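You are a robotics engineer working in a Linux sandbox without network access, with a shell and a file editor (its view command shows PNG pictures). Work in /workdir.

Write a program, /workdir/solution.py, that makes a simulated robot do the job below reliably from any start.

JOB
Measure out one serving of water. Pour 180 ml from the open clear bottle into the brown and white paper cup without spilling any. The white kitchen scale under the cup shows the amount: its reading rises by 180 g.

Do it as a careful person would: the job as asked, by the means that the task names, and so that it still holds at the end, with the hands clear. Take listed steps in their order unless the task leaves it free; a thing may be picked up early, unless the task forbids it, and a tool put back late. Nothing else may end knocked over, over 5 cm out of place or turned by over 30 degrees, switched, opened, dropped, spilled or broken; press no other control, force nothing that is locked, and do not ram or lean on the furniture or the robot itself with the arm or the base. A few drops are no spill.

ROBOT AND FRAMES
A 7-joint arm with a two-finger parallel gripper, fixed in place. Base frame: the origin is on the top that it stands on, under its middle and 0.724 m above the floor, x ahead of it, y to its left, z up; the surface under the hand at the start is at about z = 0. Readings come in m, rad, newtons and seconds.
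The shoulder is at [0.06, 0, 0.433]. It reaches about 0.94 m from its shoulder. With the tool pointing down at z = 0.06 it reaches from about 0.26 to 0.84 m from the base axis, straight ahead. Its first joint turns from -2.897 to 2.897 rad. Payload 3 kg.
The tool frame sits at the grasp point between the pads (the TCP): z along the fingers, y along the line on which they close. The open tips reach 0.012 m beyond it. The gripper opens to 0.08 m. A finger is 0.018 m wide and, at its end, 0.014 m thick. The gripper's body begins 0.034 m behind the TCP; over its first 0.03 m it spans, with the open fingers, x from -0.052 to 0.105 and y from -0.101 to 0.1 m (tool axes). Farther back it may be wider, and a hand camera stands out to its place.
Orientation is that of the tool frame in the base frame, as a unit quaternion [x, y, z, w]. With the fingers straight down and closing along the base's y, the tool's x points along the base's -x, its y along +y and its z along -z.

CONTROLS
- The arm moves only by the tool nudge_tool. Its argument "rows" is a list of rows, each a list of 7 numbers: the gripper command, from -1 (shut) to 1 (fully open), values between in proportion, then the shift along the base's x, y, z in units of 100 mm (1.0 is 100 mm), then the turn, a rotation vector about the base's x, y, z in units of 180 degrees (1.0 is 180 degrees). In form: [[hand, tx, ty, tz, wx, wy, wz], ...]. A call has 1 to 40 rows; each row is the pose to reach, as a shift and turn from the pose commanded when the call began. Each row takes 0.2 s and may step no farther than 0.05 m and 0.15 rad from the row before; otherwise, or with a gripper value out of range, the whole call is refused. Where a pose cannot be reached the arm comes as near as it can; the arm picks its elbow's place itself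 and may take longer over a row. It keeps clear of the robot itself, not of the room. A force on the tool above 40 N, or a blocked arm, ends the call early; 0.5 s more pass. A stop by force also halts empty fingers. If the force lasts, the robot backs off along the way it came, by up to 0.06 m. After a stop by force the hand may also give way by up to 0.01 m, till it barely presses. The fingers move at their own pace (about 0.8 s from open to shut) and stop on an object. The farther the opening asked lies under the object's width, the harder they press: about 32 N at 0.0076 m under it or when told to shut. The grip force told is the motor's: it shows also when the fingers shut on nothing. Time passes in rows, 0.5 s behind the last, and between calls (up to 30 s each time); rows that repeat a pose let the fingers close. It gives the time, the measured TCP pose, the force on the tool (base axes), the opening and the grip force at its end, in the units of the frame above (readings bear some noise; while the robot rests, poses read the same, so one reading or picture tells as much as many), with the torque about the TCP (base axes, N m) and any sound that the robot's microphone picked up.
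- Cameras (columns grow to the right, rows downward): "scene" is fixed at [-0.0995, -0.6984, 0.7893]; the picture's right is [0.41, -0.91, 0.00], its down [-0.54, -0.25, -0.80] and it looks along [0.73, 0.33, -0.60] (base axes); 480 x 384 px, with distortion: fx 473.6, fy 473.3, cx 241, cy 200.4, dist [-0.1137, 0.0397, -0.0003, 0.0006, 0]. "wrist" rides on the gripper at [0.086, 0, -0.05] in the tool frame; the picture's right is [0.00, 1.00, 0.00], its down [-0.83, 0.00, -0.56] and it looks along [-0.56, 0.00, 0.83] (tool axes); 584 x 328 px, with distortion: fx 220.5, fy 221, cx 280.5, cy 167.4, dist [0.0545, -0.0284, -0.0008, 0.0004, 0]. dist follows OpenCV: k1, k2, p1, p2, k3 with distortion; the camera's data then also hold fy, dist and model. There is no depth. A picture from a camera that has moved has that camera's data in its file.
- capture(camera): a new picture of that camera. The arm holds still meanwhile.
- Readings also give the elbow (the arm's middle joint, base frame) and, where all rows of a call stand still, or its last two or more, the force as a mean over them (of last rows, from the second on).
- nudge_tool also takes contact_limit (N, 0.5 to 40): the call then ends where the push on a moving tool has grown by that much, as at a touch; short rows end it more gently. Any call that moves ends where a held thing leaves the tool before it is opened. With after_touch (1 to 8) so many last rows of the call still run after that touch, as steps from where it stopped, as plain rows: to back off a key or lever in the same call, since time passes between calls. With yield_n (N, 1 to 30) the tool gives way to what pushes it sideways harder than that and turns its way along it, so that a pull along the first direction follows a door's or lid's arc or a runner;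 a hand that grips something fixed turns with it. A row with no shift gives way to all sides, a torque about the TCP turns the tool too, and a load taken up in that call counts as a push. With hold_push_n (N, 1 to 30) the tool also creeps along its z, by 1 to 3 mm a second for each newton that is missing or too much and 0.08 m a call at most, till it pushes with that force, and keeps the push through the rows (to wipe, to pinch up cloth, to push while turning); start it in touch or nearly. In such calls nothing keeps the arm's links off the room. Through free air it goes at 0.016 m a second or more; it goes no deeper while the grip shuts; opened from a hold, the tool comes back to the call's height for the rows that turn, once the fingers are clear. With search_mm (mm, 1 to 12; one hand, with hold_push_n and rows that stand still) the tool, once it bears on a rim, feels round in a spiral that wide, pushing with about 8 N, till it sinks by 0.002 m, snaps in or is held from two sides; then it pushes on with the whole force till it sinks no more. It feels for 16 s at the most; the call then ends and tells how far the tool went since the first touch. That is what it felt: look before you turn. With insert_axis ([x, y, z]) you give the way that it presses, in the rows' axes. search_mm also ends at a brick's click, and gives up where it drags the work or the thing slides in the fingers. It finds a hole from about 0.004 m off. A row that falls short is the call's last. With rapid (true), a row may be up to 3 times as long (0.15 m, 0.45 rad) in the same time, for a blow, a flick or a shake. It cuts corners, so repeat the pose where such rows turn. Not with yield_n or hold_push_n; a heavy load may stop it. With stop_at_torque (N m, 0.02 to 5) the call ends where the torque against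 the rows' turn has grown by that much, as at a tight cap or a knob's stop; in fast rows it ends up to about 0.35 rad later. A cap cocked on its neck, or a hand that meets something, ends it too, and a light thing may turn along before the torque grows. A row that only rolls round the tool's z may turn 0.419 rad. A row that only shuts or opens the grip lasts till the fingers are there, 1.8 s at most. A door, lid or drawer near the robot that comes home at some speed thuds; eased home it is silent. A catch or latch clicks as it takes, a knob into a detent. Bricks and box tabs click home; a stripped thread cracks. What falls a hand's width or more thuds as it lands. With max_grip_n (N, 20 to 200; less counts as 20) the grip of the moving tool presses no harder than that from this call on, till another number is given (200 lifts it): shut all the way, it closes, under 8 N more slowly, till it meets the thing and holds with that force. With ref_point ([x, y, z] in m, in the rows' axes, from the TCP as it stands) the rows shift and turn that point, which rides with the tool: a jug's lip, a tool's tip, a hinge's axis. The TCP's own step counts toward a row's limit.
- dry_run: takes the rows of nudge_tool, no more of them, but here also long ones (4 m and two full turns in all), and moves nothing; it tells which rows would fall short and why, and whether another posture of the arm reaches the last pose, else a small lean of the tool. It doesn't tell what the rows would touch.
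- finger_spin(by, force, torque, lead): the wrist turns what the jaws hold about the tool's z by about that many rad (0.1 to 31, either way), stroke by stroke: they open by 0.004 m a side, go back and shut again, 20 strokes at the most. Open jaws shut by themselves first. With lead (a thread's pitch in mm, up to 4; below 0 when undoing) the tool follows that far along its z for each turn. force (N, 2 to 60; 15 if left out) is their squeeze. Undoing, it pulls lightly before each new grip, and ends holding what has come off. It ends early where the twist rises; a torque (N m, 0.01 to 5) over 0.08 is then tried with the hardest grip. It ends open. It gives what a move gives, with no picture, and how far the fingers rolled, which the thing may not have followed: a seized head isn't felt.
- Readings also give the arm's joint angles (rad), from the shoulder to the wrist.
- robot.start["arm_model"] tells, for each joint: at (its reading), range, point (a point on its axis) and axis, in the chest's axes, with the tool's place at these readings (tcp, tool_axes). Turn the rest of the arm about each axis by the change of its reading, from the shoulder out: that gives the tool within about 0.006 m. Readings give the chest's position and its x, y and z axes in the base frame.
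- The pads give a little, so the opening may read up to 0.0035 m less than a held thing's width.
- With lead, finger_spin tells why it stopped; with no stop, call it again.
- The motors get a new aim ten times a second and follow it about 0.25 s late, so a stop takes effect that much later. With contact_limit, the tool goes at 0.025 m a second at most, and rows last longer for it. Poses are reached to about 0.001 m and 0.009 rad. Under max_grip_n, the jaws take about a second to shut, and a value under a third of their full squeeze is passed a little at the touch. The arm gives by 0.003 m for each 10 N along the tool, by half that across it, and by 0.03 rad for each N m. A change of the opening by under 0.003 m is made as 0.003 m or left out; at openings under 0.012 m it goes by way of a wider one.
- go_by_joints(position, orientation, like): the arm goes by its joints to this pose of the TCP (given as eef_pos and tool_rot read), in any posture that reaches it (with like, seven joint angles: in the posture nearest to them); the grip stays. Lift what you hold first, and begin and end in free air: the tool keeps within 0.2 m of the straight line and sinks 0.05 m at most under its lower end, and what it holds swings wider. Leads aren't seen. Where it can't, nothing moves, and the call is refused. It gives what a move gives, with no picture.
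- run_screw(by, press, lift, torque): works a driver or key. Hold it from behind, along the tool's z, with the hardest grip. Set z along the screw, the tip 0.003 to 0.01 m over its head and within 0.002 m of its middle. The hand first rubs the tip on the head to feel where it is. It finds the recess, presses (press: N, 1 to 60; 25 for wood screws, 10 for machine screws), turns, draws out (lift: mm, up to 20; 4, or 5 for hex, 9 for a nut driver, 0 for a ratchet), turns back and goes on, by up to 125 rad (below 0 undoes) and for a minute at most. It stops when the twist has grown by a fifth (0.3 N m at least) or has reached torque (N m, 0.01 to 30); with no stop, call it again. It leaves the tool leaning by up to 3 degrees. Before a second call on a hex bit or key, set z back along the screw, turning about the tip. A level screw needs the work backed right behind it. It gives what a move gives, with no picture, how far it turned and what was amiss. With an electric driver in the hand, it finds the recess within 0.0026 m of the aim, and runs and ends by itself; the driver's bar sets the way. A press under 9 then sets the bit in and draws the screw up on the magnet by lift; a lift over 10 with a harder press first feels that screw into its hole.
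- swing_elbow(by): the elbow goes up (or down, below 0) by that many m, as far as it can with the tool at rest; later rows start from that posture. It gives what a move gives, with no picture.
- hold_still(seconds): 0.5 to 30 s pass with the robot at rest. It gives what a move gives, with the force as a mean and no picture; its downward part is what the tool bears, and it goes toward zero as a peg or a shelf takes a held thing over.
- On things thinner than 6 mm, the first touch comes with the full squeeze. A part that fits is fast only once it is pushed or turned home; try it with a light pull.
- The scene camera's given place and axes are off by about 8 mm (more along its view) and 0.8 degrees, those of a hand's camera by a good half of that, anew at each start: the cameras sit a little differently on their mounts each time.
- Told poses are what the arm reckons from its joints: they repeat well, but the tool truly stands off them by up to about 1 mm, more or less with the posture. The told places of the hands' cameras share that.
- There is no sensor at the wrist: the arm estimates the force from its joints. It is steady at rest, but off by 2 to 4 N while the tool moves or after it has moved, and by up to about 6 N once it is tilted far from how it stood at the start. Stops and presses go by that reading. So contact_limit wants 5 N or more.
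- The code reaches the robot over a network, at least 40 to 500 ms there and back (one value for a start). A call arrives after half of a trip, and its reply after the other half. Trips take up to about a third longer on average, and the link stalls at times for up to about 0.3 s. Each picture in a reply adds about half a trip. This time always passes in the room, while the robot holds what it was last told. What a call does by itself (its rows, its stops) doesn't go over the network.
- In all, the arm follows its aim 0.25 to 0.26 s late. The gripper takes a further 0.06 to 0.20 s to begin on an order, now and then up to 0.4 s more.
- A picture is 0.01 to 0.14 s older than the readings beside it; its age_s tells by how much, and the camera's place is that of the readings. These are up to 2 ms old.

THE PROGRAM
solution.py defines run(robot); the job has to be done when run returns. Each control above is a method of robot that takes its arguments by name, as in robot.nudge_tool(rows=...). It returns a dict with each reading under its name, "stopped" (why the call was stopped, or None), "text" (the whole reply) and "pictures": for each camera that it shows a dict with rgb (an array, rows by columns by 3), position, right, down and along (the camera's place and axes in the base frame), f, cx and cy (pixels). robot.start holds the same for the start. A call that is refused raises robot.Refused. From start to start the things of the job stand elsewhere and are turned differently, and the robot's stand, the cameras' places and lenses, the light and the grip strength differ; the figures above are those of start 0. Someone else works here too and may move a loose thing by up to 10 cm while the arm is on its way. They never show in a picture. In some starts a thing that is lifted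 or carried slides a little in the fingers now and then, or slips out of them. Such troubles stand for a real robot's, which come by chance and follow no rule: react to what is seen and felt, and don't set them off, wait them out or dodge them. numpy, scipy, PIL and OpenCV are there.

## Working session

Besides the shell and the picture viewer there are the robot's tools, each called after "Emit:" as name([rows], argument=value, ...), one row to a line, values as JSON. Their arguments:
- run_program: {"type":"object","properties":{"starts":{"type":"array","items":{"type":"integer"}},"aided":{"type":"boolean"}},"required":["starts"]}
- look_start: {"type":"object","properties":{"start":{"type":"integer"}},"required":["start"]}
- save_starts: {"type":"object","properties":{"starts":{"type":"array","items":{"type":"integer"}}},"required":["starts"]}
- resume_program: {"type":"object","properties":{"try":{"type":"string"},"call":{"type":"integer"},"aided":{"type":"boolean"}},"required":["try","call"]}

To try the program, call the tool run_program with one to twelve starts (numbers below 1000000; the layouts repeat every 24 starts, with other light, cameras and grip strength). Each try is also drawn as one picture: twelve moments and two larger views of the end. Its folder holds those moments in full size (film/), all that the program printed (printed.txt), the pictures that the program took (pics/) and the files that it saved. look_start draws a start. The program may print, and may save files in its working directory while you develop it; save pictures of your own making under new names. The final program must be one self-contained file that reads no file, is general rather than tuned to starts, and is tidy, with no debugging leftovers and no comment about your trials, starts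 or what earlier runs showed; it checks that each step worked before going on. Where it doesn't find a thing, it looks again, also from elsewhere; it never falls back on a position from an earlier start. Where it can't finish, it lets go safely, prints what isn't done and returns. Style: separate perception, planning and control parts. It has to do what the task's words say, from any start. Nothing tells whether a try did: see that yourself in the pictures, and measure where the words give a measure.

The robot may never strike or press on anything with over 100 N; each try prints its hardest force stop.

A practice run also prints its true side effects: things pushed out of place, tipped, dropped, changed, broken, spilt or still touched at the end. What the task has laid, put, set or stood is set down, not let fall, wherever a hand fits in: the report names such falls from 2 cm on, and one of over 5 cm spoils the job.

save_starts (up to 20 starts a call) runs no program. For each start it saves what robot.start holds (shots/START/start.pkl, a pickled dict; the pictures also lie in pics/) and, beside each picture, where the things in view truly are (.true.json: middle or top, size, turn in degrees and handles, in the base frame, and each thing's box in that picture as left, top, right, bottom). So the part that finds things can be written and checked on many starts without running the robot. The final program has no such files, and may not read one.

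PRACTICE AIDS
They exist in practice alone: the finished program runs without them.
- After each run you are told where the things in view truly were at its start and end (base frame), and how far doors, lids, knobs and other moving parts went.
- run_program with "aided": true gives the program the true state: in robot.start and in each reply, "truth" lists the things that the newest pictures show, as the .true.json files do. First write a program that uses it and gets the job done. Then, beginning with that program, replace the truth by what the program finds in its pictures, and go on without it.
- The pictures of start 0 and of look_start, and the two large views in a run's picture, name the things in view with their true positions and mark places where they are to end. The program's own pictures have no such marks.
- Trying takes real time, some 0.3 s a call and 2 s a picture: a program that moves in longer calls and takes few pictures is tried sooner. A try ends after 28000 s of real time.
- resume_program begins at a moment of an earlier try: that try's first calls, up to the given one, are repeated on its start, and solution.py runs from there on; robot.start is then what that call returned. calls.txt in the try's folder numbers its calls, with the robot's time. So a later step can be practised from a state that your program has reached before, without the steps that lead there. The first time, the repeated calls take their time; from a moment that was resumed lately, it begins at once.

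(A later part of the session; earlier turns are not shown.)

```bash
cd /workdir; ls; ls runs; wc dev/sol.py; cat dev/mk.sh; cat dev/trailer.py
```

```text
dev
pics
runs
shots
solution.py
start0
003_start0
004_start0
005_start7
006_start1
006_start10
006_start11
006_start14
006_start18
006_start2
006_start20
006_start22
006_start3
006_start4
006_start5
006_start9
007_start0
007_start18
007_start5
007_start7
008_start5
009_start10
009_start14
009_start22
009_start25
009_start3
009_start31
009_start44
009_start61
010_start25
011_start25
012_start25
013_start25
014_start5
  981  5130 44754 dev/sol.py
#!/bin/sh
cd /workdir; cat dev/sol.py dev/trailer.py > solution.py; python3 -c "import solution"


# ---- dev logging
import pickle as _pk, time as _tm
_LOG=[]; _T0=_tm.process_time(); _V=[None]
def _log(*a):
    with open('log.txt','a') as f: print(*[np.round(x,4).tolist() if isinstance(x,(np.ndarray,float)) else x for x in a],file=f)
_search=search
def search(*a,**k):
    r=_search(*a,**k); _V[0]=round(float(r[1]),2); return r
def _wrapf(name):
    f=globals()[name]
    def g(*a,**k):
        _V[0]=None
        r=f(*a,**k); _log('   ',name,r if not isinstance(r,tuple) else [np.round(np.hstack(x),3).tolist() if isinstance(x,tuple) else np.round(x,3).tolist() for x in r],'v',_V[0]); return r
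    globals()[name]=g
for _n in ('find_cup','track_cup','find_panel','track_panel','find_bottle','find_ring','read_display','plan_approach','plan_tipping'): _wrapf(_n)
def _wrapm(c,name):
    f=getattr(c,name)
    def g(s,*a,**k):
        r=f(s,*a,**k); R=s.reading
        _log(R['time'],name,r,'p',R['eef_pos'],'q',np.round(R['joint angles'],2),'w',R['width'],'F',R['wrist_force'],'g',R['grasp_force'],R['stopped'] or '', '' if r is not False else R['text'][:600]); return r
    setattr(c,name,g)
_wrapm(Hand,'follow'); _wrapm(Hand,'swing')
_look=Job.look
def _l(s):
    v=_look(s); _LOG.append(dict(view=dict(v.__dict__,log=v.log.astype(np.float16)),tool=tuple(s.hand.pose),tilt=s.tilt,cup=s.cup,panel=s.panel,time=s.hand.reading['time'],ring=None if s.hold is None else s.hold.ring,eye=s.camera.eye,axes=s.camera.axes))
    _log('  look',len(_LOG)-1,'tilt',float(s.tilt),'cpu',round(_tm.process_time()-_T0,1)); return v
Job.look=_l
_run=run
def run(robot):
    try: _run(robot)
    finally: _pk.dump(_LOG,open('looks.pkl','wb'))
```

```bash
cd /workdir; sed -n 1,520p dev/sol.py
```

```text
"""Pour one serving of water from the open bottle into the paper cup on the kitchen scale.

The wrist camera finds the bottle, the cup and the scale. The hand takes the bottle from the side
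and rolls it over the cup in a pose from which the camera sees the display, so that the reading
itself steers the flow. Then the bottle goes back to its place.

Lengths are in metres, tilts in degrees, other angles in radians.
"""
from itertools import product
from typing import NamedTuple

import cv2
import numpy as np
from scipy.spatial.transform import Rotation

SERVING = 180

# Shapes of the things. The scale's parts are given from the middle of its display.
SCALE_TOP = 0.018
SCALE_MIDDLE, SCALE_HALF = (0.0, 0.086), (0.085, 0.110)
DISPLAY_HALF = (0.030, 0.012)
DIGITS_MIDDLE, DIGITS_HALF = (-0.009, 0.002), (0.018, 0.008)
BUTTON_MIDDLE, BUTTON_RADIUS = (0.055, 0.0), 0.009
CUP_RIM, CUP_RIM_RADIUS, CUP_MOUTH_RADIUS, CUP_TAPER = 0.130, 0.045, 0.042, 0.143
CUP_BANDS = (0.041, 0.066, 0.083, 0.107)
BOTTLE_HEIGHT, BOTTLE_WIDTH = 0.213, 0.064
BOTTLE_PROFILE = ((0.127, 0.140, 0.160, 0.180, 0.187, 0.197, 0.203),
                  (0.032, 0.030, 0.024, 0.016, 0.014, 0.017, 0.014))
RING_HEIGHT, RING_RADIUS, RING_HALF = 0.200, 0.0155, 0.002

# Shapes of the robot: the left pad's face and the hand's body as (y, z) of the tool, and the stand's plate.
PAD_FACE = 0.0086
PAD_OUTLINE = 1e-3 * np.array([
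    (-49.5, 8.8), (-39.3, 8.8), (-37.7, 6.9), (-37.5, 5.1), (-35.4, 3.3), (-34.1, 0.8), (-33.4, -4.1),
    (-34.7, -6.6), (-33.4, -8.7), (-33.4, -13.9), (-40.2, -14.0), (-48.6, -6.5), (-49.8, -6.3)])
HAND_BODY = ((-0.10, -0.17), (0.10, -0.038))
PLATE = ((-0.20, -0.125), (0.15, 0.23))
WRIST_LENGTH, WRIST_RADIUS = 0.29, 0.05


class Setback(Exception):
    """A step has failed, but may work once the bottle is put down and all is looked at afresh."""


class Unfinished(Exception):
    """The job cannot go on."""


# ---------------------------------------------------------------------------------------- geometry

UP = np.array([0.0, 0.0, 1.0])


class Pose(NamedTuple):
    position: np.ndarray
    rotation: np.ndarray

    def moved(self, shift):
        return Pose(self.position + shift, self.rotation)

    def offset_to(self, other):
        """Shift and rotation vector that lead to the other pose."""
        return other.position - self.position, Rotation.from_matrix(other.rotation @ self.rotation.T).as_rotvec()

    def steps_to(self, other, shift_step, turn_step):
        shift, spin = self.offset_to(other)
        count = int(max(np.linalg.norm(shift) / shift_step, np.linalg.norm(spin) / turn_step)) + 1
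        return [Pose(self.position + part * shift, turn(part * spin) @ self.rotation)
                for part in np.arange(1, count + 1) / count]


def unit(vectors):
    return vectors / np.maximum(np.linalg.norm(vectors, axis=-1, keepdims=True), 1e-9)


def level(azimuth):
    """Level unit vectors of the given azimuths."""
    return np.stack([np.cos(azimuth), np.sin(azimuth), np.zeros_like(azimuth)], -1)


def azimuth_of(vectors):
    return np.arctan2(vectors[..., 1], vectors[..., 0])


def turn(rotation_vector):
    return Rotation.from_rotvec(rotation_vector).as_matrix()


def grid(*axes):
    return np.stack(np.meshgrid(*axes, indexing="ij"), -1).reshape(-1, len(axes))


def rectangle(middle, half):
    return middle + np.array([(-1, -1), (-1, 1), (1, 1), (1, -1)]) * half


def outline(corners, spacing):
    """Rows of (point, inward normal) along a clockwise polygon."""
    sides = []
    for start, end in zip(corners, np.roll(corners, -1, 0)):
        count = max(1, int(np.linalg.norm(end - start) / spacing))
        points = start + (np.arange(count)[:, None] + 0.5) / count * (end - start)
        sides.append(np.c_[points, np.tile(unit(end - start)[::-1] * (1, -1), (count, 1))])
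    return np.vstack(sides)


def cup_radius(height):
    return CUP_RIM_RADIUS + CUP_TAPER * (height - CUP_RIM)


# A panel is the pose of the scale's display: x, y and yaw * LEVER, so that all three are lengths.
LEVER = 0.05


def panel_directions(panels, xy):
    yaw = panels[..., 2:] / LEVER
    return xy[:, :1] * level(yaw) + xy[:, 1:] * level(yaw + np.pi / 2)


def panel_points(panels, xy):
    return panels[..., None, :] * (1, 1, 0) + SCALE_TOP * UP + panel_directions(panels, xy)


# -------------------------------------------------------------------------------------- perception

# Colour changes, as weights on the logarithms of red, green and blue.
DARKER = np.array([-1.0, -1.0, -1.0]) / 3
WARMER = np.array([1.0, 0.0, -1.0])
GREENER = np.array([-0.5, 1.0, -0.5])
YELLOWER = np.array([-1.7, 2.7, -1.0])
LESS_BLUE = np.array([0.0, 1.0, -1.0])

GLYPHS = (
    "...++++... ....+++... ...++++... ...++++... .....+++.. .++++++++. ...++++... .++++++++. ...++++... ...++++...",
    "..######.. ..+###+... .+######+. .+######+. ....+###.. .+######+. ..+#####+. +########. .+######+. .+#####+..",
    ".+##..+#+. .+####+... .###.+##+. .##+..##+. ....####.. .+#+...... .+##+.+#+. ......+#+. .##+..+##. .##+..##+.",
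    ".##+..+##. .++.##+... .++...+##. .++...+##. ...+####.. .##+...... .##+...... ......##+. .##+..+##. +##...+##.",
    ".##...+##. ....##+... ......+##. ......+#+. ..+#++##.. .##++++... +##....... .....+#+.. .##+..+#+. +##...+##.",
    "+##....##+ ....##+... .....+##+. ....++##.. ..##..##.. .#######+. +##+###+.. .....##... ..##++##.. +##+..+##+",
    "+##....##+ ....##+... ....+##+.. ...+###+.. .+#+..##.. .###++###. +###++##+. ....+#+... ..+####+.. .###++###+",
    "+##....##. ....##+... ...+##+... ....++##+. +#+...##.. ......+##+ +##+..+##. ...+##.... .+#+..+#+. ..#######.",
    ".##...+##. ....##+... ..+##+.... ......+##+ +##+++###+ .......##+ +##....##+ ...+#+.... +##....##+ ......+##.",
    ".##+..+#+. ....##+... .+##+..... +++....##+ +########+ .++....##+ .##+..+##. ...##+.... +##....##+ ......+#+.",
    ".+##..##+. ....##+... .###+..... +##+..+##. .....+##+. .##+..+##. .+#+..+#+. ...##+.... .##+..+##. .+#+.+##+.",
    "..+####+.. .+#######+ +########+ .+######+. ......##.. .+######+. ..######+. ..+##..... .+######+. .+#####+..",
    "...++++... .++++++++. .++++++++. ...++++... ......++.. ...++++... ...++++... ...++..... ...++++... ...++++...",
)
# Number of digits, middle of the first digit and pitch on the display.
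DIGIT_LAYOUTS = ((3, -0.0208, 0.01135), (2, -0.0163, 0.0123), (1, -0.0102, 0.0123))


def told_axes(picture):
    return np.array([picture["right"], picture["down"], picture["along"]], float)


class View:
    """A picture together with the camera that took it."""

    def __init__(self, picture, origin, axes):
        rgb = np.asarray(picture["rgb"], np.float32)
        self.log = np.log(cv2.GaussianBlur(rgb, (0, 0), 0.7) + 25)
        self.size = np.array(rgb.shape[1::-1])
        self.origin, self.axes = origin, axes
        self.focal = np.array([picture["f"], picture.get("fy", picture["f"])])
        self.centre = np.array([picture["cx"], picture["cy"]]) - 0.5
        self.distortion = picture.get("dist", np.zeros(5))

    def project(self, points):
        """Pixels of the points; NaN far outside the picture, where the lens model folds back."""
        local = (points - self.origin) @ self.axes.T
        depth = np.maximum(local[..., 2], 1e-4)
        x, y = local[..., 0] / depth, local[..., 1] / depth
        r2 = x * x + y * y
        r2 = np.where(r2 < 1.3 * np.sum((self.size / 2 / self.focal) ** 2), r2, np.nan)
        k1, k2, p1, p2, k3 = self.distortion
        radial = 1 + r2 * (k1 + r2 * (k2 + r2 * k3))
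        return self.centre + self.focal * np.stack([x * radial + 2 * p1 * x * y + p2 * (r2 + 2 * x * x),
                                                    y * radial + 2 * p2 * x * y + p1 * (r2 + 2 * y * y)], -1)

    def sample(self, pixels):
        flat = np.nan_to_num(pixels, nan=-9).astype(np.float32).reshape(-1, 2)
        table = np.resize(flat, (len(flat) // 1024 + 1, 1024, 2))
        values = cv2.remap(self.log, table, None, cv2.INTER_LINEAR, borderValue=(np.nan,) * 3)
        return values.reshape(-1, 3)[:len(flat)].reshape(*pixels.shape[:-1], 3)

    def colours(self, points):
        """Log colours seen at the points; NaN outside the picture."""
        return self.sample(self.project(points))

    def edge(self, points, inward, change, reach):
        """Mean strength (-1 to 1) of the colour change expected on crossing a contour inwards."""
        pixels = self.project(points)
        across = (self.project(points + 1e-4 * inward) - pixels) / 1e-4
        gap = unit(across) * np.maximum(1.0, reach * np.linalg.norm(across, axis=-1, keepdims=True))
        return np.nan_to_num(np.tanh((self.sample(pixels + gap) - self.sample(pixels - gap)) @ change)).mean(-1)

    def places(self, step, height):
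        """Places on the table within the arm's reach where a thing of that height would be in view."""
        span = np.arange(-1.15, 1.15, step)
        places = grid(span, span, [0.0])
        distance = np.linalg.norm(places, axis=1)
        places = places[(distance > 0.25) & (distance < 1.15)]
        return places[np.isfinite(self.colours(places + height * UP)[:, 0])]


def agreement(parts):
    """Joint score of a shape's parts that stays low unless every one of them is there."""
    return (np.mean(parts, 0) + np.min(parts, 0)) / 2


def best_of(score, candidates, step):
    values = np.concatenate([score(chunk, 0.7 * step)
                             for chunk in np.array_split(candidates, len(candidates) // 4000 + 1)])
    return candidates[np.argmax(values)], values.max()


def search(score, guess, spans, step, finest=2e-4):
    """Coarse-to-fine maximum of score(candidates, reach) around a guess, with its value."""
    offsets = grid(*[step * np.arange(-round(span / step), round(span / step) + 1) for span in spans])
    while True:
        guess, value = best_of(score, guess + offsets, step)
        if step < finest:
            return guess, value
        step /= 2
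        offsets = grid(*[step * np.arange(-2, 3) if span else [0.0] for span in spans])


class HandCamera:
    """The wrist camera's seat on the tool."""

    def __init__(self, picture, tool):
        self.eye = (picture["position"] - tool.position) @ tool.rotation
        self.axes = told_axes(picture) @ tool.rotation
        self.twist = np.eye(3)
        self.field = np.array([picture["cx"], picture["cy"]]) / picture["f"]
        self.calibrate(View(picture, np.zeros(3), self.axes))

    def calibrate(self, view):
        """Corrects the seat by where the open fingers' black pads appear."""
        left = outline(PAD_OUTLINE, 0.0015)

        def score(seats, reach):
            edges = []
            for pad in (left, left * (-1, 1, -1, 1)):
                points = np.c_[np.full(len(pad), PAD_FACE), pad[:, :2]] - seats[:, None, :3]
                points = points + seats[:, None, 3:] / LEVER * np.cross(self.axes[2], points)
                inward = np.c_[np.zeros(len(pad)), pad[:, 2:]]
                edges.append(view.edge(points, inward, DARKER, reach))
            return agreement(edges)

        seat, _ = search(score, np.r_[self.eye, 0], (0.018, 0.014, 0.02, 0), 0.002, finest=0.003)
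        seat, value = search(score, seat, (0.001,) * 4, 0.001, finest=1e-4)
        if value > 0.15:
            self.eye, self.twist = seat[:3], turn(seat[3] / LEVER * UP)

    def view(self, picture, tool_position):
        axes = told_axes(picture)
        return View(picture, tool_position + axes.T @ self.axes @ self.eye, self.twist @ axes)


def cup_facing(view, places):
    """Azimuth from the cups to the camera, and the angle from there to their limbs."""
    towards = (view.origin - places)[:, None, :2]
    limb = np.arccos(np.clip(cup_radius(view.origin[2]) / np.linalg.norm(towards, axis=-1), 0, 1))
    return azimuth_of(towards), limb


def band_edges(view, places, out, reach):
    """Scores of the borders between the cup's bands: white, brown, black, brown, white."""
    return [view.edge(places[:, None] + cup_radius(z) * out + z * UP, UP + CUP_TAPER * out, change, reach)
            for z, change in zip(CUP_BANDS, (3 * WARMER, 2 * DARKER, -2 * DARKER, -3 * WARMER))]


def find_cup(view):
    """Place of the cup, told by its bands and its sides, or None."""
    def score(places, reach):
        facing, limb = cup_facing(view, places)
        z = np.linspace(CUP_BANDS[0], CUP_BANDS[-1], 11)[1:-1, None]
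        sides = [view.edge(places[:, None] + cup_radius(z) * out + z * UP, -out, 2 * DARKER + WARMER, reach)
                 for out in (level(facing - limb), level(facing + limb))]
        return agreement(sides + band_edges(view, places, level(facing + limb * np.linspace(-0.8, 0.8, 9)), reach))

    guess, value = best_of(score, view.places(0.007, CUP_BANDS[2]), 0.007)
    return search(score, guess, (0.008, 0.008, 0), 0.004)[0] if value > 0.42 else None


def track_cup(view, guess):
    """Place of the cup just under the camera, told near a guess by its bands and its rim, or None."""
    def score(places, reach):
        facing, limb = cup_facing(view, places)
        out = level(facing + limb * np.linspace(-0.8, 0.8, 9))
        rim = view.edge(places[:, None] + CUP_MOUTH_RADIUS * out + CUP_RIM * UP, -out, 3 * DARKER, max(reach, 0.0015))
        return agreement([rim] + band_edges(view, places, out, 0.004))

    cup, value = search(score, guess, (0.024, 0.024, 0), 0.003, finest=1e-3)
    return cup if value > 0.24 else None


def panel_edge(view, panels, contour, change, reach):
    return view.edge(panel_points(panels, contour[:, :2]), panel_directions(panels, contour[:, 2:]), change, reach)


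def frame_edges(view, panels, reach):
    """Scores of the display's frame, inside which it is darker and greener."""
    frame = outline(rectangle(0, DISPLAY_HALF), 0.006)
    return [panel_edge(view, panels, frame, change, reach) for change in (4 * DARKER, 15 * GREENER)]


def track_panel(view, guess):
    """The display's likeliest pose near a guess."""
    return search(lambda panels, reach: np.mean(frame_edges(view, panels, reach), 0),
                  guess, (0.012, 0.012, 0.003), 0.003)[0]


def find_panel(view, cup):
    """The display's pose, told by its frame, the dark button and the white scale under the cup, or None."""
    rim = level(np.linspace(0, 2 * np.pi, 12, endpoint=False))[:, :2]
    button = np.c_[BUTTON_MIDDLE + BUTTON_RADIUS * rim, -rim]
    border = outline(rectangle(SCALE_MIDDLE, SCALE_HALF), 0.04)

    def score(panels, reach):
        return agreement(frame_edges(view, panels, reach) + [panel_edge(view, panels, button, 3 * DARKER, reach),
                                                             panel_edge(view, panels, border, -3 * WARMER, 2 * reach)])

    across, along, yaw = grid(np.arange(-0.07, 0.071, 0.005), np.arange(0.04, 0.19, 0.005),
                              np.arange(-np.pi, np.pi, 0.1)).T
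    panels = cup - across[:, None] * level(yaw) - along[:, None] * level(yaw + np.pi / 2) + LEVER * yaw[:, None] * UP
    guess, value = best_of(score, panels, 0.005)
    return search(score, guess, (0.006, 0.006, 0.006), 0.003, finest=1e-3)[0] if value > 0.31 else None


def find_bottle(view, near=None):
    """Place of the upright bottle, told from above by the thin yellow arc of its neck ring, or None."""
    def score(places, _):
        out = level(azimuth_of(view.origin - places)[:, None] + np.linspace(-1.7, 1.7, 12))
        on, inside, outside = (view.colours(places[:, None] + RING_HEIGHT * UP + part * RING_RADIUS * out)
                               for part in (0.97, 0.45, 1.5))
        ridge = np.min([(on - beside) @ hue for beside in (inside, outside) for hue in (YELLOWER, WARMER)], 0)
        return agreement(np.nan_to_num(np.tanh(6 * ridge)).reshape(-1, 3, 4).mean(2).T)

    if near is None:
        guess, span = best_of(score, view.places(0.003, RING_HEIGHT), 0.003)[0], 0.003
    else:
        guess, span = near, 0.02
    place, value = search(score, guess, (span, span, 0), 0.001, finest=0.002)
    return place if value > 0.24 else None


def find_ring(view, tool, guess, spans):
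    """Middle of the neck ring just before the hand, in the tool frame, or None."""
    axis = tool.rotation[:, 0]

    def score(rings, reach):
        middles = (tool.position + rings @ tool.rotation.T)[:, None]
        towards = view.origin - middles
        towards = towards - (towards @ axis)[..., None] * axis
        front = unit(towards)
        aside = np.cross(axis, front)
        limb = np.arccos(np.clip(RING_RADIUS / np.linalg.norm(towards, axis=-1, keepdims=True), 0, 1))
        angles = limb * np.linspace(-0.9, 0.9, 9)[:, None]
        wall = middles + RING_RADIUS * (np.cos(angles) * front + np.sin(angles) * aside)
        heights = np.linspace(-0.6, 0.6, 3)[:, None] * RING_HALF * axis
        edges = []
        for side in (-1, 1):
            out = np.cos(limb) * front + side * np.sin(limb) * aside
            edges.append(view.edge(wall + side * RING_HALF * axis, -side * axis, 3 * LESS_BLUE, reach))
            edges.append(view.edge(middles + RING_RADIUS * out + heights, -out, 3 * LESS_BLUE, reach))
        return np.mean(edges, 0)

    ring, value = search(score, guess, spans, 0.002)
    return ring if value > 0.35 else None


def normalised(values):
    return unit(values - values.mean(-1, keepdims=True))


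def glyph_patterns():
    sheet = np.array([[max(".+#".find(mark), 0) for mark in row] for row in GLYPHS], float)
    sheet = cv2.GaussianBlur(sheet, (0, 0), 0.6, borderType=cv2.BORDER_CONSTANT)
    return normalised(np.array([sheet[:, 11 * digit:11 * digit + 10].ravel() for digit in range(10)]))


def read_display(view, panel):
    """The grams on the display, or None unless every digit is plain."""
    glyphs = glyph_patterns()
    cell = grid(np.arange(6, -7, -1), np.arange(-4.5, 5))[:, ::-1] / 10
    shifts = grid(*[np.linspace(-0.0012, 0.0012, 7)] * 2)[:, None]
    for count, first, pitch in DIGIT_LAYOUTS:
        matches = []
        for index in range(count):
            xy = (first + index * pitch, DIGITS_MIDDLE[1]) + pitch * cell + shifts
            ink = -np.exp(view.colours(panel_points(panel, xy.reshape(-1, 2)))).mean(-1)
            matches.append((np.nan_to_num(normalised(ink.reshape(len(shifts), -1))) @ glyphs.T).max(0))
        second, best = np.sort(matches, 1).T[-2:]
        if best.min() > 0.75 and (best - second).min() > 0.05:
            return int("".join(map(str, np.argmax(matches, 1))))
    return None


# ---------------------------------------------------------------------------------------- planning

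GRIP_DEPTH = 0.004      # the bottle's axis lies this far beyond the TCP
STAND_OFF = 0.036       # the hand comes down this far behind its grasp
LOOK_HEIGHT = 0.28      # the level hand passes over the bottle at this height,
LOOK_BACK = 0.06        # and sees its neck from this far behind
SWING_HEIGHT = 0.37     # the arm changes its posture at this height,
SWING_REACH = 0.62      # and at least this far out
CARRY_LIFT = 0.14       # the carried bottle passes over the cup and what stands about
SIGHT_TILTS = (28, 42)  # the camera sees the cup beside the bottle
REST_TILT = 66          # over the cup with the display in view, but too upright to flow
FULL_TILT = 108
GRAMS_PER_DEGREE = 18   # what the nearly level bottle gives for each degree more
FLOW_LAG = 1.0          # seconds that it takes about that

# The way of the bottle's mouth as it tips: height, and distance beside and behind its pouring place.
TIP_TILTS = (0, 28, 42, 55, 70, 90)
TIP_HEIGHT = (BOTTLE_HEIGHT + CARRY_LIFT, 0.345, 0.255, 0.200, 0.169, 0.162)
TIP_BESIDE = (0.090, 0.060, 0.020, 0.012, 0.004, 0.0)
TIP_BEHIND = (0.100, 0.100, 0.020, 0.0, 0.0, 0.0)

# Places to look from: azimuth from the cup's, reach, height and the tool's lean outwards.
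VANTAGES = ((0.0, 0.46, 0.40, 0.17), (-0.12, 0.70, 0.38, 0.0), (0.25, 0.56, 0.40, 0.17),
            (0.0, 0.35, 0.42, 0.10), (-0.35, 0.56, 0.40, 0.17))
SWEEP = np.radians((0, -40, 40, -80, 80, -120, 120))


class ArmModel:
    """The arm's kinematics."""

    def __init__(self, start):
        model = start["arm_model"]
        chest, chest_axes = np.array(start["chest position"]), np.array(start["chest axes"])
        self.home, self.limits = np.array(model["at"]), np.array(model["range"])
        self.points = np.array(model["point"]) @ chest_axes + chest
        self.axes = unit(np.array(model["axis"]) @ chest_axes)
        self.tool = Pose(np.array(model["tcp"]) @ chest_axes + chest, (np.array(model["tool_axes"]) @ chest_axes).T)

    def radial(self, place):
        return azimuth_of(place - self.points[0])

    def forward(self, joints):
        """The tool's pose and the Jacobian."""
        rotation, shift, points, axes = np.eye(3), np.zeros(3), [], []
        for point, axis, step in zip(self.points, self.axes, turn(self.axes * (joints - self.home)[:, None])):
            points.append(rotation @ point + shift)
            axes.append(rotation @ axis)
            shift = shift + rotation @ (point - step @ point)
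            rotation = rotation @ step
        tool = Pose(rotation @ self.tool.position + shift, rotation @ self.tool.rotation)
        return tool, np.c_[np.cross(axes, tool.position - points), axes].T

    def follow(self, joints, poses, margin):
        """The joints after passing the poses with that much room to every limit, or None."""
        weights = np.repeat((1.0, 0.3), 3)
        for pose in poses:
            for _ in range(120):
                tool, jacobian = self.forward(joints)
                error, jacobian = weights * np.concatenate(tool.offset_to(pose)), weights[:, None] * jacobian
                if np.linalg.norm(error) < 3e-4:
                    break
                step = jacobian.T @ np.linalg.solve(jacobian @ jacobian.T + 1e-4 * np.eye(6), error)
                joints = np.clip(joints + step * min(1, 0.4 / np.abs(step).max()),
                                 self.limits[:, 0] + margin, self.limits[:, 1] - margin)
            else:
                return None
        return joints


def side_on(azimuth):
    """The level tool, pointing along the azimuth with its camera on top."""
    return np.c_[UP, level(azimuth - np.pi / 2), level(azimuth)]


def vantage_pose(azimuth, reach, height, lean):
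    """A pose that looks out over the table, and a posture for it."""
    rotation = np.c_[-level(azimuth), level(azimuth + np.pi / 2), -UP] @ turn((0, -lean, 0))
    return Pose(reach * level(azimuth) + height * UP, rotation), np.array([azimuth, -0.2, 0, 2.3, 0, 1.0, 0])


def grip_height(camera):
    """On the bottle's straight wall, and high enough for the camera to keep the neck ring in view."""
    return np.clip(RING_HEIGHT + 0.0035 - camera.eye[0], 0.114, 0.125)


class Approach(NamedTuple):
    """A way to take the standing bottle from the side."""
    place: np.ndarray
    azimuth: float
    height: float

    def pose(self, height, back):
        return Pose(self.place + height * UP - (GRIP_DEPTH + back) * level(self.azimuth), side_on(self.azimuth))

    @property
    def ring(self):
        """The neck ring in the frame of the grasping tool."""
        return np.array([RING_HEIGHT - self.height, 0, GRIP_DEPTH])

    @property
    def grasp(self):
        return self.pose(self.height, 0.0)

    @property
    def behind(self):
        return self.pose(self.height, STAND_OFF)

    @property
    def above(self):
        return self.pose(LOOK_HEIGHT, LOOK_BACK)

    @property
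    def entry(self):
        outwards = max(SWING_REACH - np.linalg.norm(self.place), 0) * unit(self.place)
        return self.pose(SWING_HEIGHT, STAND_OFF).moved(outwards)

    def is_clear(self, cup):
        """Whether the wrist keeps off the robot's stand, and the hand off the cup."""
        wrist = self.place[:2] - np.linspace(0.1, WRIST_LENGTH, 8)[:, None] * level(self.azimuth)[:2]
        cup = ((cup - self.place) @ side_on(self.azimuth))[1:]
```

```bash
cd /workdir; sed -n 520,981p dev/sol.py
```

```text
        cup = ((cup - self.place) @ side_on(self.azimuth))[1:]
        return (np.linalg.norm(wrist - np.clip(wrist, *PLATE), axis=1).min() > WRIST_RADIUS + 0.025
                and np.linalg.norm(cup - np.clip(cup, *HAND_BODY)) > CUP_RIM_RADIUS + 0.01)


def plan_approach(arm, place, height, cup, blocked):
    """A way to the bottle along none of the blocked azimuths, and the posture at its entry."""
    radial = arm.radial(place)
    for azimuth in radial + np.radians((-15, -20, -10, -25, -30, -35, -40, -50, -60, 0, -70, 10)):
        approach = Approach(place, azimuth, height)
        if approach.is_clear(cup) and all(abs(np.sin(azimuth - other)) > 0.15 for other in blocked):
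            way = ([approach.grasp] + approach.behind.steps_to(approach.above, 0.05, 1)
                   + approach.above.steps_to(approach.entry, 0.05, 1))
            posture = arm.follow(np.array([radial + 0.8, 1.0, -0.5, 2.3, -2.5, 1.5, 0.5]), way, margin=0.1)
            if posture is not None:
                return approach, posture
    raise Unfinished("the hand has no way to the bottle")


class Hold:
    """How the bottle sits in the fingers, from the place of its neck ring in the tool frame."""

    def __init__(self, ring):
        self.ring = ring * (1, 0, 1)  # the flat pads keep it midway between them
        self.axis = unit(self.ring - GRIP_DEPTH * UP)
        self.mouth = self.ring + (BOTTLE_HEIGHT - RING_HEIGHT) * self.axis

    def tool_pose(self, mouth, rotation):
        """The tool's pose that puts the mouth there and the bottle's axis along the rotation's x."""
        rotation = rotation @ turn(np.cross(self.axis, (1, 0, 0)))
        return Pose(mouth - rotation @ self.mouth, rotation)

    def upright(self, approach, lift):
        """The tool's pose with the bottle that high over the place where it was taken."""
        return self.tool_pose(approach.place + (BOTTLE_HEIGHT + lift) * UP, side_on(approach.azimuth))


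class Tipping(NamedTuple):
    """A way to tip the bottle over the cup by rolling the hand to its left."""
    cup: np.ndarray
    carry_azimuth: float
    azimuth: float
    pitch: float
    beside: float
    behind: float

    def pose(self, hold, tilt):
        part = min(tilt / TIP_TILTS[3], 1)
        azimuth, pitch = self.carry_azimuth + part * (self.azimuth - self.carry_azimuth), part * self.pitch
        roll = np.arccos(min(np.cos(np.radians(tilt)) / np.cos(pitch), 1))
        mouth = (self.cup + np.interp(tilt, TIP_TILTS, TIP_HEIGHT) * UP
                 + (self.beside + np.interp(tilt, TIP_TILTS, TIP_BESIDE)) * level(azimuth - np.pi / 2)
                 - (self.behind + np.interp(tilt, TIP_TILTS, TIP_BEHIND)) * level(azimuth))
        return hold.tool_pose(mouth, side_on(azimuth) @ turn((0, -pitch, 0)) @ turn((0, 0, -roll)))

    def poses(self, hold, start, end, step):
        return [self.pose(hold, tilt) for tilt in np.linspace(start, end, int(abs(end - start) / step) + 2)[1:]]


def sight_margin(tool, hold, camera, cup, panel):
    """How far the sight lines to the digits stay from the cup, the bottle and the picture's border."""
    eye = tool.position + tool.rotation @ camera.eye
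    lines = panel_points(panel, rectangle(DIGITS_MIDDLE, DIGITS_HALF)) - eye
    points = eye + np.linspace(0, 1, 60)[:, None, None] * lines
    off_wall = np.linalg.norm((points - cup)[..., :2], axis=-1) - cup_radius(np.minimum(points[..., 2], CUP_RIM))
    off_cup = np.hypot(np.maximum(off_wall, 0), np.maximum(points[..., 2] - CUP_RIM, 0))
    from_mouth = (points - tool.position) @ tool.rotation - hold.mouth
    along = from_mouth @ hold.axis
    off_bottle = (np.linalg.norm(from_mouth - along[..., None] * hold.axis, axis=-1)
                  - np.interp(BOTTLE_HEIGHT + along, *BOTTLE_PROFILE))
    local = lines @ tool.rotation @ camera.axes.T
    off_border = 0.055 * (camera.field - np.abs(local[:, :2] / np.maximum(local[:, 2:], 1e-4)))
    return min(off_cup.min(), off_bottle.min(), off_border.min())


def plan_tipping(arm, joints, hold, camera, cup, panel, failed):
    """The reachable way to pour with the freest view of the display, unlike those that have failed."""
    radial = arm.radial(cup)
    offsets = ((0.010, 0.0), (0.016, 0.008), (0.022, 0.008), (0.017, 0.015), (0.022, 0.0), (0.016, -0.008))
    tippings = [Tipping(cup, radial + min(yaw, -0.56), radial + yaw, pitch, *offset)
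                for yaw, pitch in np.radians(grid(np.arange(-58, -21, 4), np.arange(0, 31, 5))) for offset in offsets
                if all(np.hypot(radial + yaw - other.azimuth, pitch - other.pitch) > 0.1 for other in failed)]
    margins = [min(sight_margin(tipping.pose(hold, tilt), hold, camera, cup, panel) for tilt in (REST_TILT, 84, 100))
               for tipping in tippings]
    for index in np.argsort(margins)[::-1]:
        tipping = tippings[index]
        way = arm.forward(joints)[0].steps_to(tipping.pose(hold, 0), 0.05, 0.15) + tipping.poses(hold, 0, FULL_TILT, 7)
        if margins[index] > 0 and arm.follow(joints, way, margin=0.15) is not None:
            return tipping
    raise Setback("there is no way to pour with the display in view")


def seeking_step(left):
    """Change of tilt before the flow has begun: too small to overshoot the grams left to pour."""
    return np.clip(left / (4 * GRAMS_PER_DEGREE), 0.15, 1.5)


def pouring_step(left, rate, period):
    """Change of tilt that steers the flow (g/s) to one that suits the grams left to pour."""
    wanted = np.clip(left / (3 + period), 1.0, 8.0)
    return min((wanted * period + (wanted - rate) * FLOW_LAG) / GRAMS_PER_DEGREE, 1.5)


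# ----------------------------------------------------------------------------------------- control

OPEN, SHUT = 0.08, 0.0
ATTEMPTS = 8
TOLERANCE = 1           # grams that may be missing
SLIDE_AT_LIFT = 0.012   # after a longer slide the bottle is taken anew at once,
SLIDE_LIMIT = 0.018     # and after this much also later on


class Hand:
    """Moves of the tool, checked against the readings."""

    def __init__(self, robot):
        self.robot, self.reading, self.fingers = robot, robot.start, OPEN
        self.aim = self.pose

    @property
    def pose(self):
        return Pose(np.array(self.reading["eef_pos"]), Rotation.from_quat(self.reading["tool_rot"]).as_matrix())

    @property
    def joints(self):
        return np.array(self.reading["joint angles"])

    @property
    def width(self):
        return self.reading["width"]

    @property
    def holding(self):
        return self.fingers == SHUT and self.width > 0.02

    def arrived(self, goal):
        shift, spin = self.pose.offset_to(goal)
        there = np.linalg.norm(shift) < 0.005 and np.linalg.norm(spin) < 0.04 and not self.reading["stopped"]
        self.aim = goal if there else self.pose
        return there

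    def follow(self, poses, **options):
        """Passes the poses, one a row; tells whether the last was reached."""
        for first in range(0, len(poses), 40):
            part = poses[first:first + 40]
            offsets = [self.aim.offset_to(pose) for pose in part]
            rows = [np.r_[2 * self.fingers / OPEN - 1, shift / 0.1, spin / np.pi].tolist() for shift, spin in offsets]
            self.reading = self.robot.nudge_tool(rows=rows, **options)
            if not self.arrived(part[-1]):
                return False
        return True

    def move(self, goal, step, **options):
        return self.follow(self.aim.steps_to(goal, step, 3 * step), **options)

    def swing(self, goal, posture):
        """Goes by the joints, into the given posture; tells whether it got there."""
        try:
            self.reading = self.robot.go_by_joints(position=goal.position.tolist(), like=posture.tolist(),
                                                   orientation=Rotation.from_matrix(goal.rotation).as_quat().tolist())
        except self.robot.Refused:
            return False
        return self.arrived(goal)

    def grip(self, *openings):
        for opening in openings:
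            self.fingers = min(opening, OPEN)
            self.follow([self.aim] * 6)

    def wait(self, seconds):
        self.reading = self.robot.hold_still(seconds=seconds)

    def picture(self):
        return self.robot.capture(camera="wrist")["pictures"]["wrist"]


class Job:
    """The steps of the job, and what is known about the things."""

    def __init__(self, robot):
        self.hand, self.arm = Hand(robot), ArmModel(robot.start)
        self.camera = HandCamera(robot.start["pictures"]["wrist"], self.hand.pose)
        scene = robot.start["pictures"]["scene"]
        self.heading = azimuth_of(scene["position"] - scene["along"] * scene["position"][2] / scene["along"][2])
        self.cup = self.panel = self.bottle = None
        self.approach, self.engaged = None, False
        self.hold = self.ring_bias = None
        self.tipping, self.tilt, self.flow_tilt = None, 0.0, None
        self.blocked_azimuths, self.failed_tippings = [], []
        self.tare = self.grams = None

    @property
    def left(self):
        """Grams still to pour."""
        return SERVING if self.tare is None else self.tare + SERVING - self.grams

    def do(self):
        for _ in range(ATTEMPTS):
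            try:
                self.survey()
                self.pick_up()
                self.bring_to_cup()
                self.serve()
                return
            except Setback as setback:
                print(f"Setback: {setback}.")
            finally:
                self.put_back()
        raise Unfinished("every attempt was cut short")

    def look(self):
        return self.camera.view(self.hand.picture(), self.hand.pose.position)

    # Finding the things

    def survey(self):
        """Looks from one place after another until the cup, the scale and the bottle are found."""
        self.cup = self.panel = self.bottle = None
        if self.hand.aim.position[2] < SWING_HEIGHT - 0.02:
            self.hand.move(self.hand.aim.moved((SWING_HEIGHT - self.hand.aim.position[2]) * UP), 0.03)
        for vantage, offset in product(VANTAGES[:3:2], SWEEP):
            self.look_from(self.heading + offset, *vantage[1:])
            if self.cup is not None:
                break
        else:
            raise Unfinished("the cup was not found")
        self.heading = azimuth_of(self.cup)
        for offset, *vantage in VANTAGES * 2:
            if self.panel is not None and self.bottle is not None:
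                return
            self.look_from(self.heading + offset, *vantage)
        raise Unfinished("the cup was not found on the scale" if self.panel is None else "no standing bottle was found")

    def look_from(self, *vantage):
        if not self.hand.swing(*vantage_pose(*vantage)):
            return
        view = self.look()
        if self.panel is None:
            cup = find_cup(view)
            if cup is not None:
                self.cup, self.panel = cup, find_panel(view, cup)
        if self.bottle is None:
            self.bottle = find_bottle(view)

    # Taking the bottle and putting it back

    def pick_up(self):
        approach, posture = plan_approach(self.arm, self.bottle, grip_height(self.camera), self.cup,
                                          self.blocked_azimuths)
        self.require_way(approach, self.hand.swing(approach.entry, posture))
        self.approach = approach
        self.reach(approach.above, 0.03)
        self.aim_at(find_bottle(self.look(), near=approach.place))
        self.reach(self.approach.behind, 0.03, contact_limit=10)
        self.aim_at(self.standing_bottle(STAND_OFF, 0.014, 0.014))
        self.reach(self.approach.behind, 0.01)
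        self.engaged = True
        self.reach(self.approach.grasp, 0.01)
        self.aim_at(self.standing_bottle(0.0, 0.004, 0.004))
        self.grasp()
        for lift, step in ((0.015, 0.005), (CARRY_LIFT, 0.015)):
            self.carry(self.hold.upright(self.approach, lift), step)
            self.check_hold(self.look(), SLIDE_AT_LIFT)

    def require_way(self, approach, arrived):
        if not arrived:
            self.blocked_azimuths.append(approach.azimuth)
            raise Setback("the hand's way to the bottle is blocked")

    def reach(self, goal, step, **options):
        self.require_way(self.approach, self.hand.move(goal, step, **options))

    def aim_at(self, place):
        if place is None:
            raise Setback("the bottle is no longer where it was")
        self.approach = self.approach._replace(place=place)

    def standing_bottle(self, ahead, span_aside, span_ahead):
        """Place of the bottle if it stands about that far ahead of the grasp, else None."""
        tool = self.hand.pose
        ring = find_ring(self.look(), tool, self.approach.ring + ahead * UP, (0.006, span_aside, span_ahead))
        return None if ring is None else (tool.position + tool.rotation @ ring) * (1, 1, 0)

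    def grasp(self):
        self.hand.grip(SHUT)
        ring = find_ring(self.look(), self.hand.pose, self.approach.ring, (0.006, 0.008, 0.008))
        if ring is None or not -0.010 < self.hand.width - BOTTLE_WIDTH < 0.004:
            raise Setback("the fingers did not take the bottle squarely")
        self.hold, self.ring_bias = Hold(self.approach.ring), ring - self.approach.ring

    @property
    def slide(self):
        """How far the bottle has moved in the fingers since the grasp."""
        return np.linalg.norm((self.hold.ring - self.approach.ring) * (1, 0, 0.5))

    def follow_hold(self, view):
        """Follows the bottle in the fingers by its neck ring; tells whether that was seen."""
        guess = self.hold.ring + self.ring_bias
        ring = find_ring(view, self.hand.pose, guess, (0.004, 0.004, 0.004))
        if ring is None or np.abs(ring - guess).max() > 0.0015:
            ring = find_ring(view, self.hand.pose, guess - (0.03, 0, 0), (0.04, 0.008, 0.024))
        if ring is not None and np.linalg.norm((ring - guess)[::2]) > 0.0015:
            self.hold = Hold(ring - self.ring_bias)
        return ring is not None

    def check_hold(self, view, allowance):
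        if not (self.hand.holding and self.follow_hold(view)):
            raise Setback("the bottle has slipped")
        if self.slide > allowance:
            raise Setback("the bottle has slid in the fingers")

    def carry(self, goal, step):
        if not self.hand.move(goal, step):
            raise Setback("the arm stopped on its way with the bottle")

    def put_back(self):
        """Stands the bottle where it was taken, lets go and draws the hand clear."""
        if self.approach is None:
            return
        if self.tilt > 0:
            self.tip_to(0)
        if self.hold is not None:
            self.lower()
        if self.engaged:
            self.let_go()
        self.hand.move(self.approach.above, 0.03)
        self.bottle = find_bottle(self.look(), near=self.approach.place)
        self.hand.move(self.approach.entry, 0.03)
        self.approach, self.engaged, self.hold, self.tilt = None, False, None, 0.0

    def lower(self):
        """Brings the bottle down in stages, looking before each how far it reaches below the fingers."""
        for lift in (CARRY_LIFT, 0.06, 0.02, None, None):
            if not self.hand.holding:
                return
            seen = self.follow_hold(self.look())
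            goal = self.hold.upright(self.approach, lift or -0.0005)
            shift = goal.position - self.hand.aim.position
            if lift is None:
                if self.hand.move(goal, 0.004, contact_limit=10):
                    return
            elif np.linalg.norm(shift[:2]) > 0.03 or (seen and shift[2] < 0):
                self.hand.move(goal, 0.02)

    def let_go(self):
        """Opens little by little and backs off, seeing to it that the bottle does not follow a finger."""
        if self.hand.fingers != OPEN:
            self.hand.grip(self.hand.width + 0.005, self.hand.width + 0.010, OPEN)
        self.approach = self.approach._replace(height=self.hand.aim.position[2])
        for _ in range(6):
            place = self.standing_bottle(STAND_OFF / 2, 0.014, 0.032)
            if place is None:
                break
            self.aim_at(place)
            tool = self.hand.aim
            _, aside, ahead = (self.approach.grasp.position - tool.position) @ tool.rotation
            if ahead > STAND_OFF - 0.008:
                break
            if abs(aside) > 0.005:
                self.hand.move(tool.moved(aside / 2 * tool.rotation[:, 1]), 0.01)
                self.hand.grip(BOTTLE_WIDTH, OPEN)
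            else:
                self.hand.move(self.approach.behind, 0.01)
        self.hand.move(self.approach.behind, 0.01)

    # Pouring

    def tip_to(self, tilt, step=2.5):
        """Tips the bottle along the planned way; tells whether it got there."""
        way = self.tipping.poses(self.hold, self.tilt, tilt, step)
        arrived = self.hand.follow(self.hand.aim.steps_to(way[0], 0.025, 0.08) + way[1:])
        self.tilt = tilt if arrived else np.degrees(np.arccos(min(UP @ self.hand.pose.rotation @ self.hold.axis, 1)))
        return arrived

    def tip_and_look(self, tilt):
        if not self.tip_to(tilt):
            self.fail_tipping("the arm could not follow the pouring motion")
        view = self.look()
        self.check_hold(view, SLIDE_LIMIT)
        return view

    def fail_tipping(self, reason):
        """Gives up this way to pour; for good, unless a slip may be to blame."""
        if self.hand.holding and self.slide < 0.004:
            self.failed_tippings.append(self.tipping)
        raise Setback(reason)

    def plan_pour(self):
        self.tipping = plan_tipping(self.arm, self.hand.joints, self.hold, self.camera, self.cup, self.panel,
                                    self.failed_tippings)

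    def bring_to_cup(self):
        """Brings the bottle's mouth over the cup, making sure of the cup's place on the way."""
        self.plan_pour()
        self.carry(self.tipping.pose(self.hold, 0), 0.02)
        for tilt in SIGHT_TILTS:
            cup = track_cup(self.tip_and_look(tilt), self.cup)
            if cup is None:
                raise Setback("the cup is no longer where it was")
            self.cup, self.panel = cup, self.panel + cup - self.cup
            self.plan_pour()

    def read(self, view, most):
        """Takes the display's reading if it is plain and has grown by no more than that; tells whether it did."""
        panel = track_panel(view, self.panel)
        grams = read_display(view, panel)
        if grams is None or (self.tare is not None and not -5 <= grams - self.grams <= most):
            return False
        self.panel, self.grams = panel, grams
        if self.tare is None:
            self.tare = grams
        return True

    def weigh(self, tilt):
        """Reads the settled scale with the bottle at that tilt, too upright to flow."""
        self.tip_to(tilt, step=3.5)
        for tilt in (tilt, REST_TILT + 4, REST_TILT - 4):
            self.hand.wait(1.0)
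            if self.read(self.tip_and_look(tilt), most=SERVING):
                return
        self.fail_tipping("the display could not be read")

    def flow(self):
        """Tips on under the eye of the display until the serving is about full or the reading is lost."""
        if self.flow_tilt is not None:
            self.tip_to(self.flow_tilt)
        rate = period = None
        while self.tilt < FULL_TILT:
            time, grams = self.hand.reading["time"], self.grams
            step = seeking_step(self.left) if rate is None else pouring_step(self.left, rate, period)
            view = self.tip_and_look(self.tilt + step)
            period = self.hand.reading["time"] - time
            if not self.read(view, most=30 * period):
                return
            if rate is not None or self.grams > grams:
                rate, self.flow_tilt = max(self.grams - grams, 0) / period, self.tilt - 1
                if self.left <= rate * period:
                    return
        raise Unfinished("the bottle holds too little")

    def serve(self):
        self.weigh(REST_TILT)
        if self.flow_tilt is not None:
            self.flow_tilt -= 3  # the bottle sits differently in a new grasp
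        for _ in range(5):
            if self.left <= TOLERANCE:
                return
            self.flow()
            self.weigh(max(self.tilt - 10, REST_TILT))
        if self.left > TOLERANCE:
            self.fail_tipping("the reading was lost again and again")


def run(robot):
    job = Job(robot)
    try:
        job.do()
    except (Unfinished, robot.Refused) as reason:
        print(f"Not done: {reason}.")
    print(f"Poured {SERVING - job.left} g of {SERVING} g.")
    if job.bottle is None:
        print("The bottle was not seen standing at the end.")
```

```bash
cd /workdir; sh dev/mk.sh; cp dev/sol.py dev/sol_v3.py
```

```text
(no output)
```

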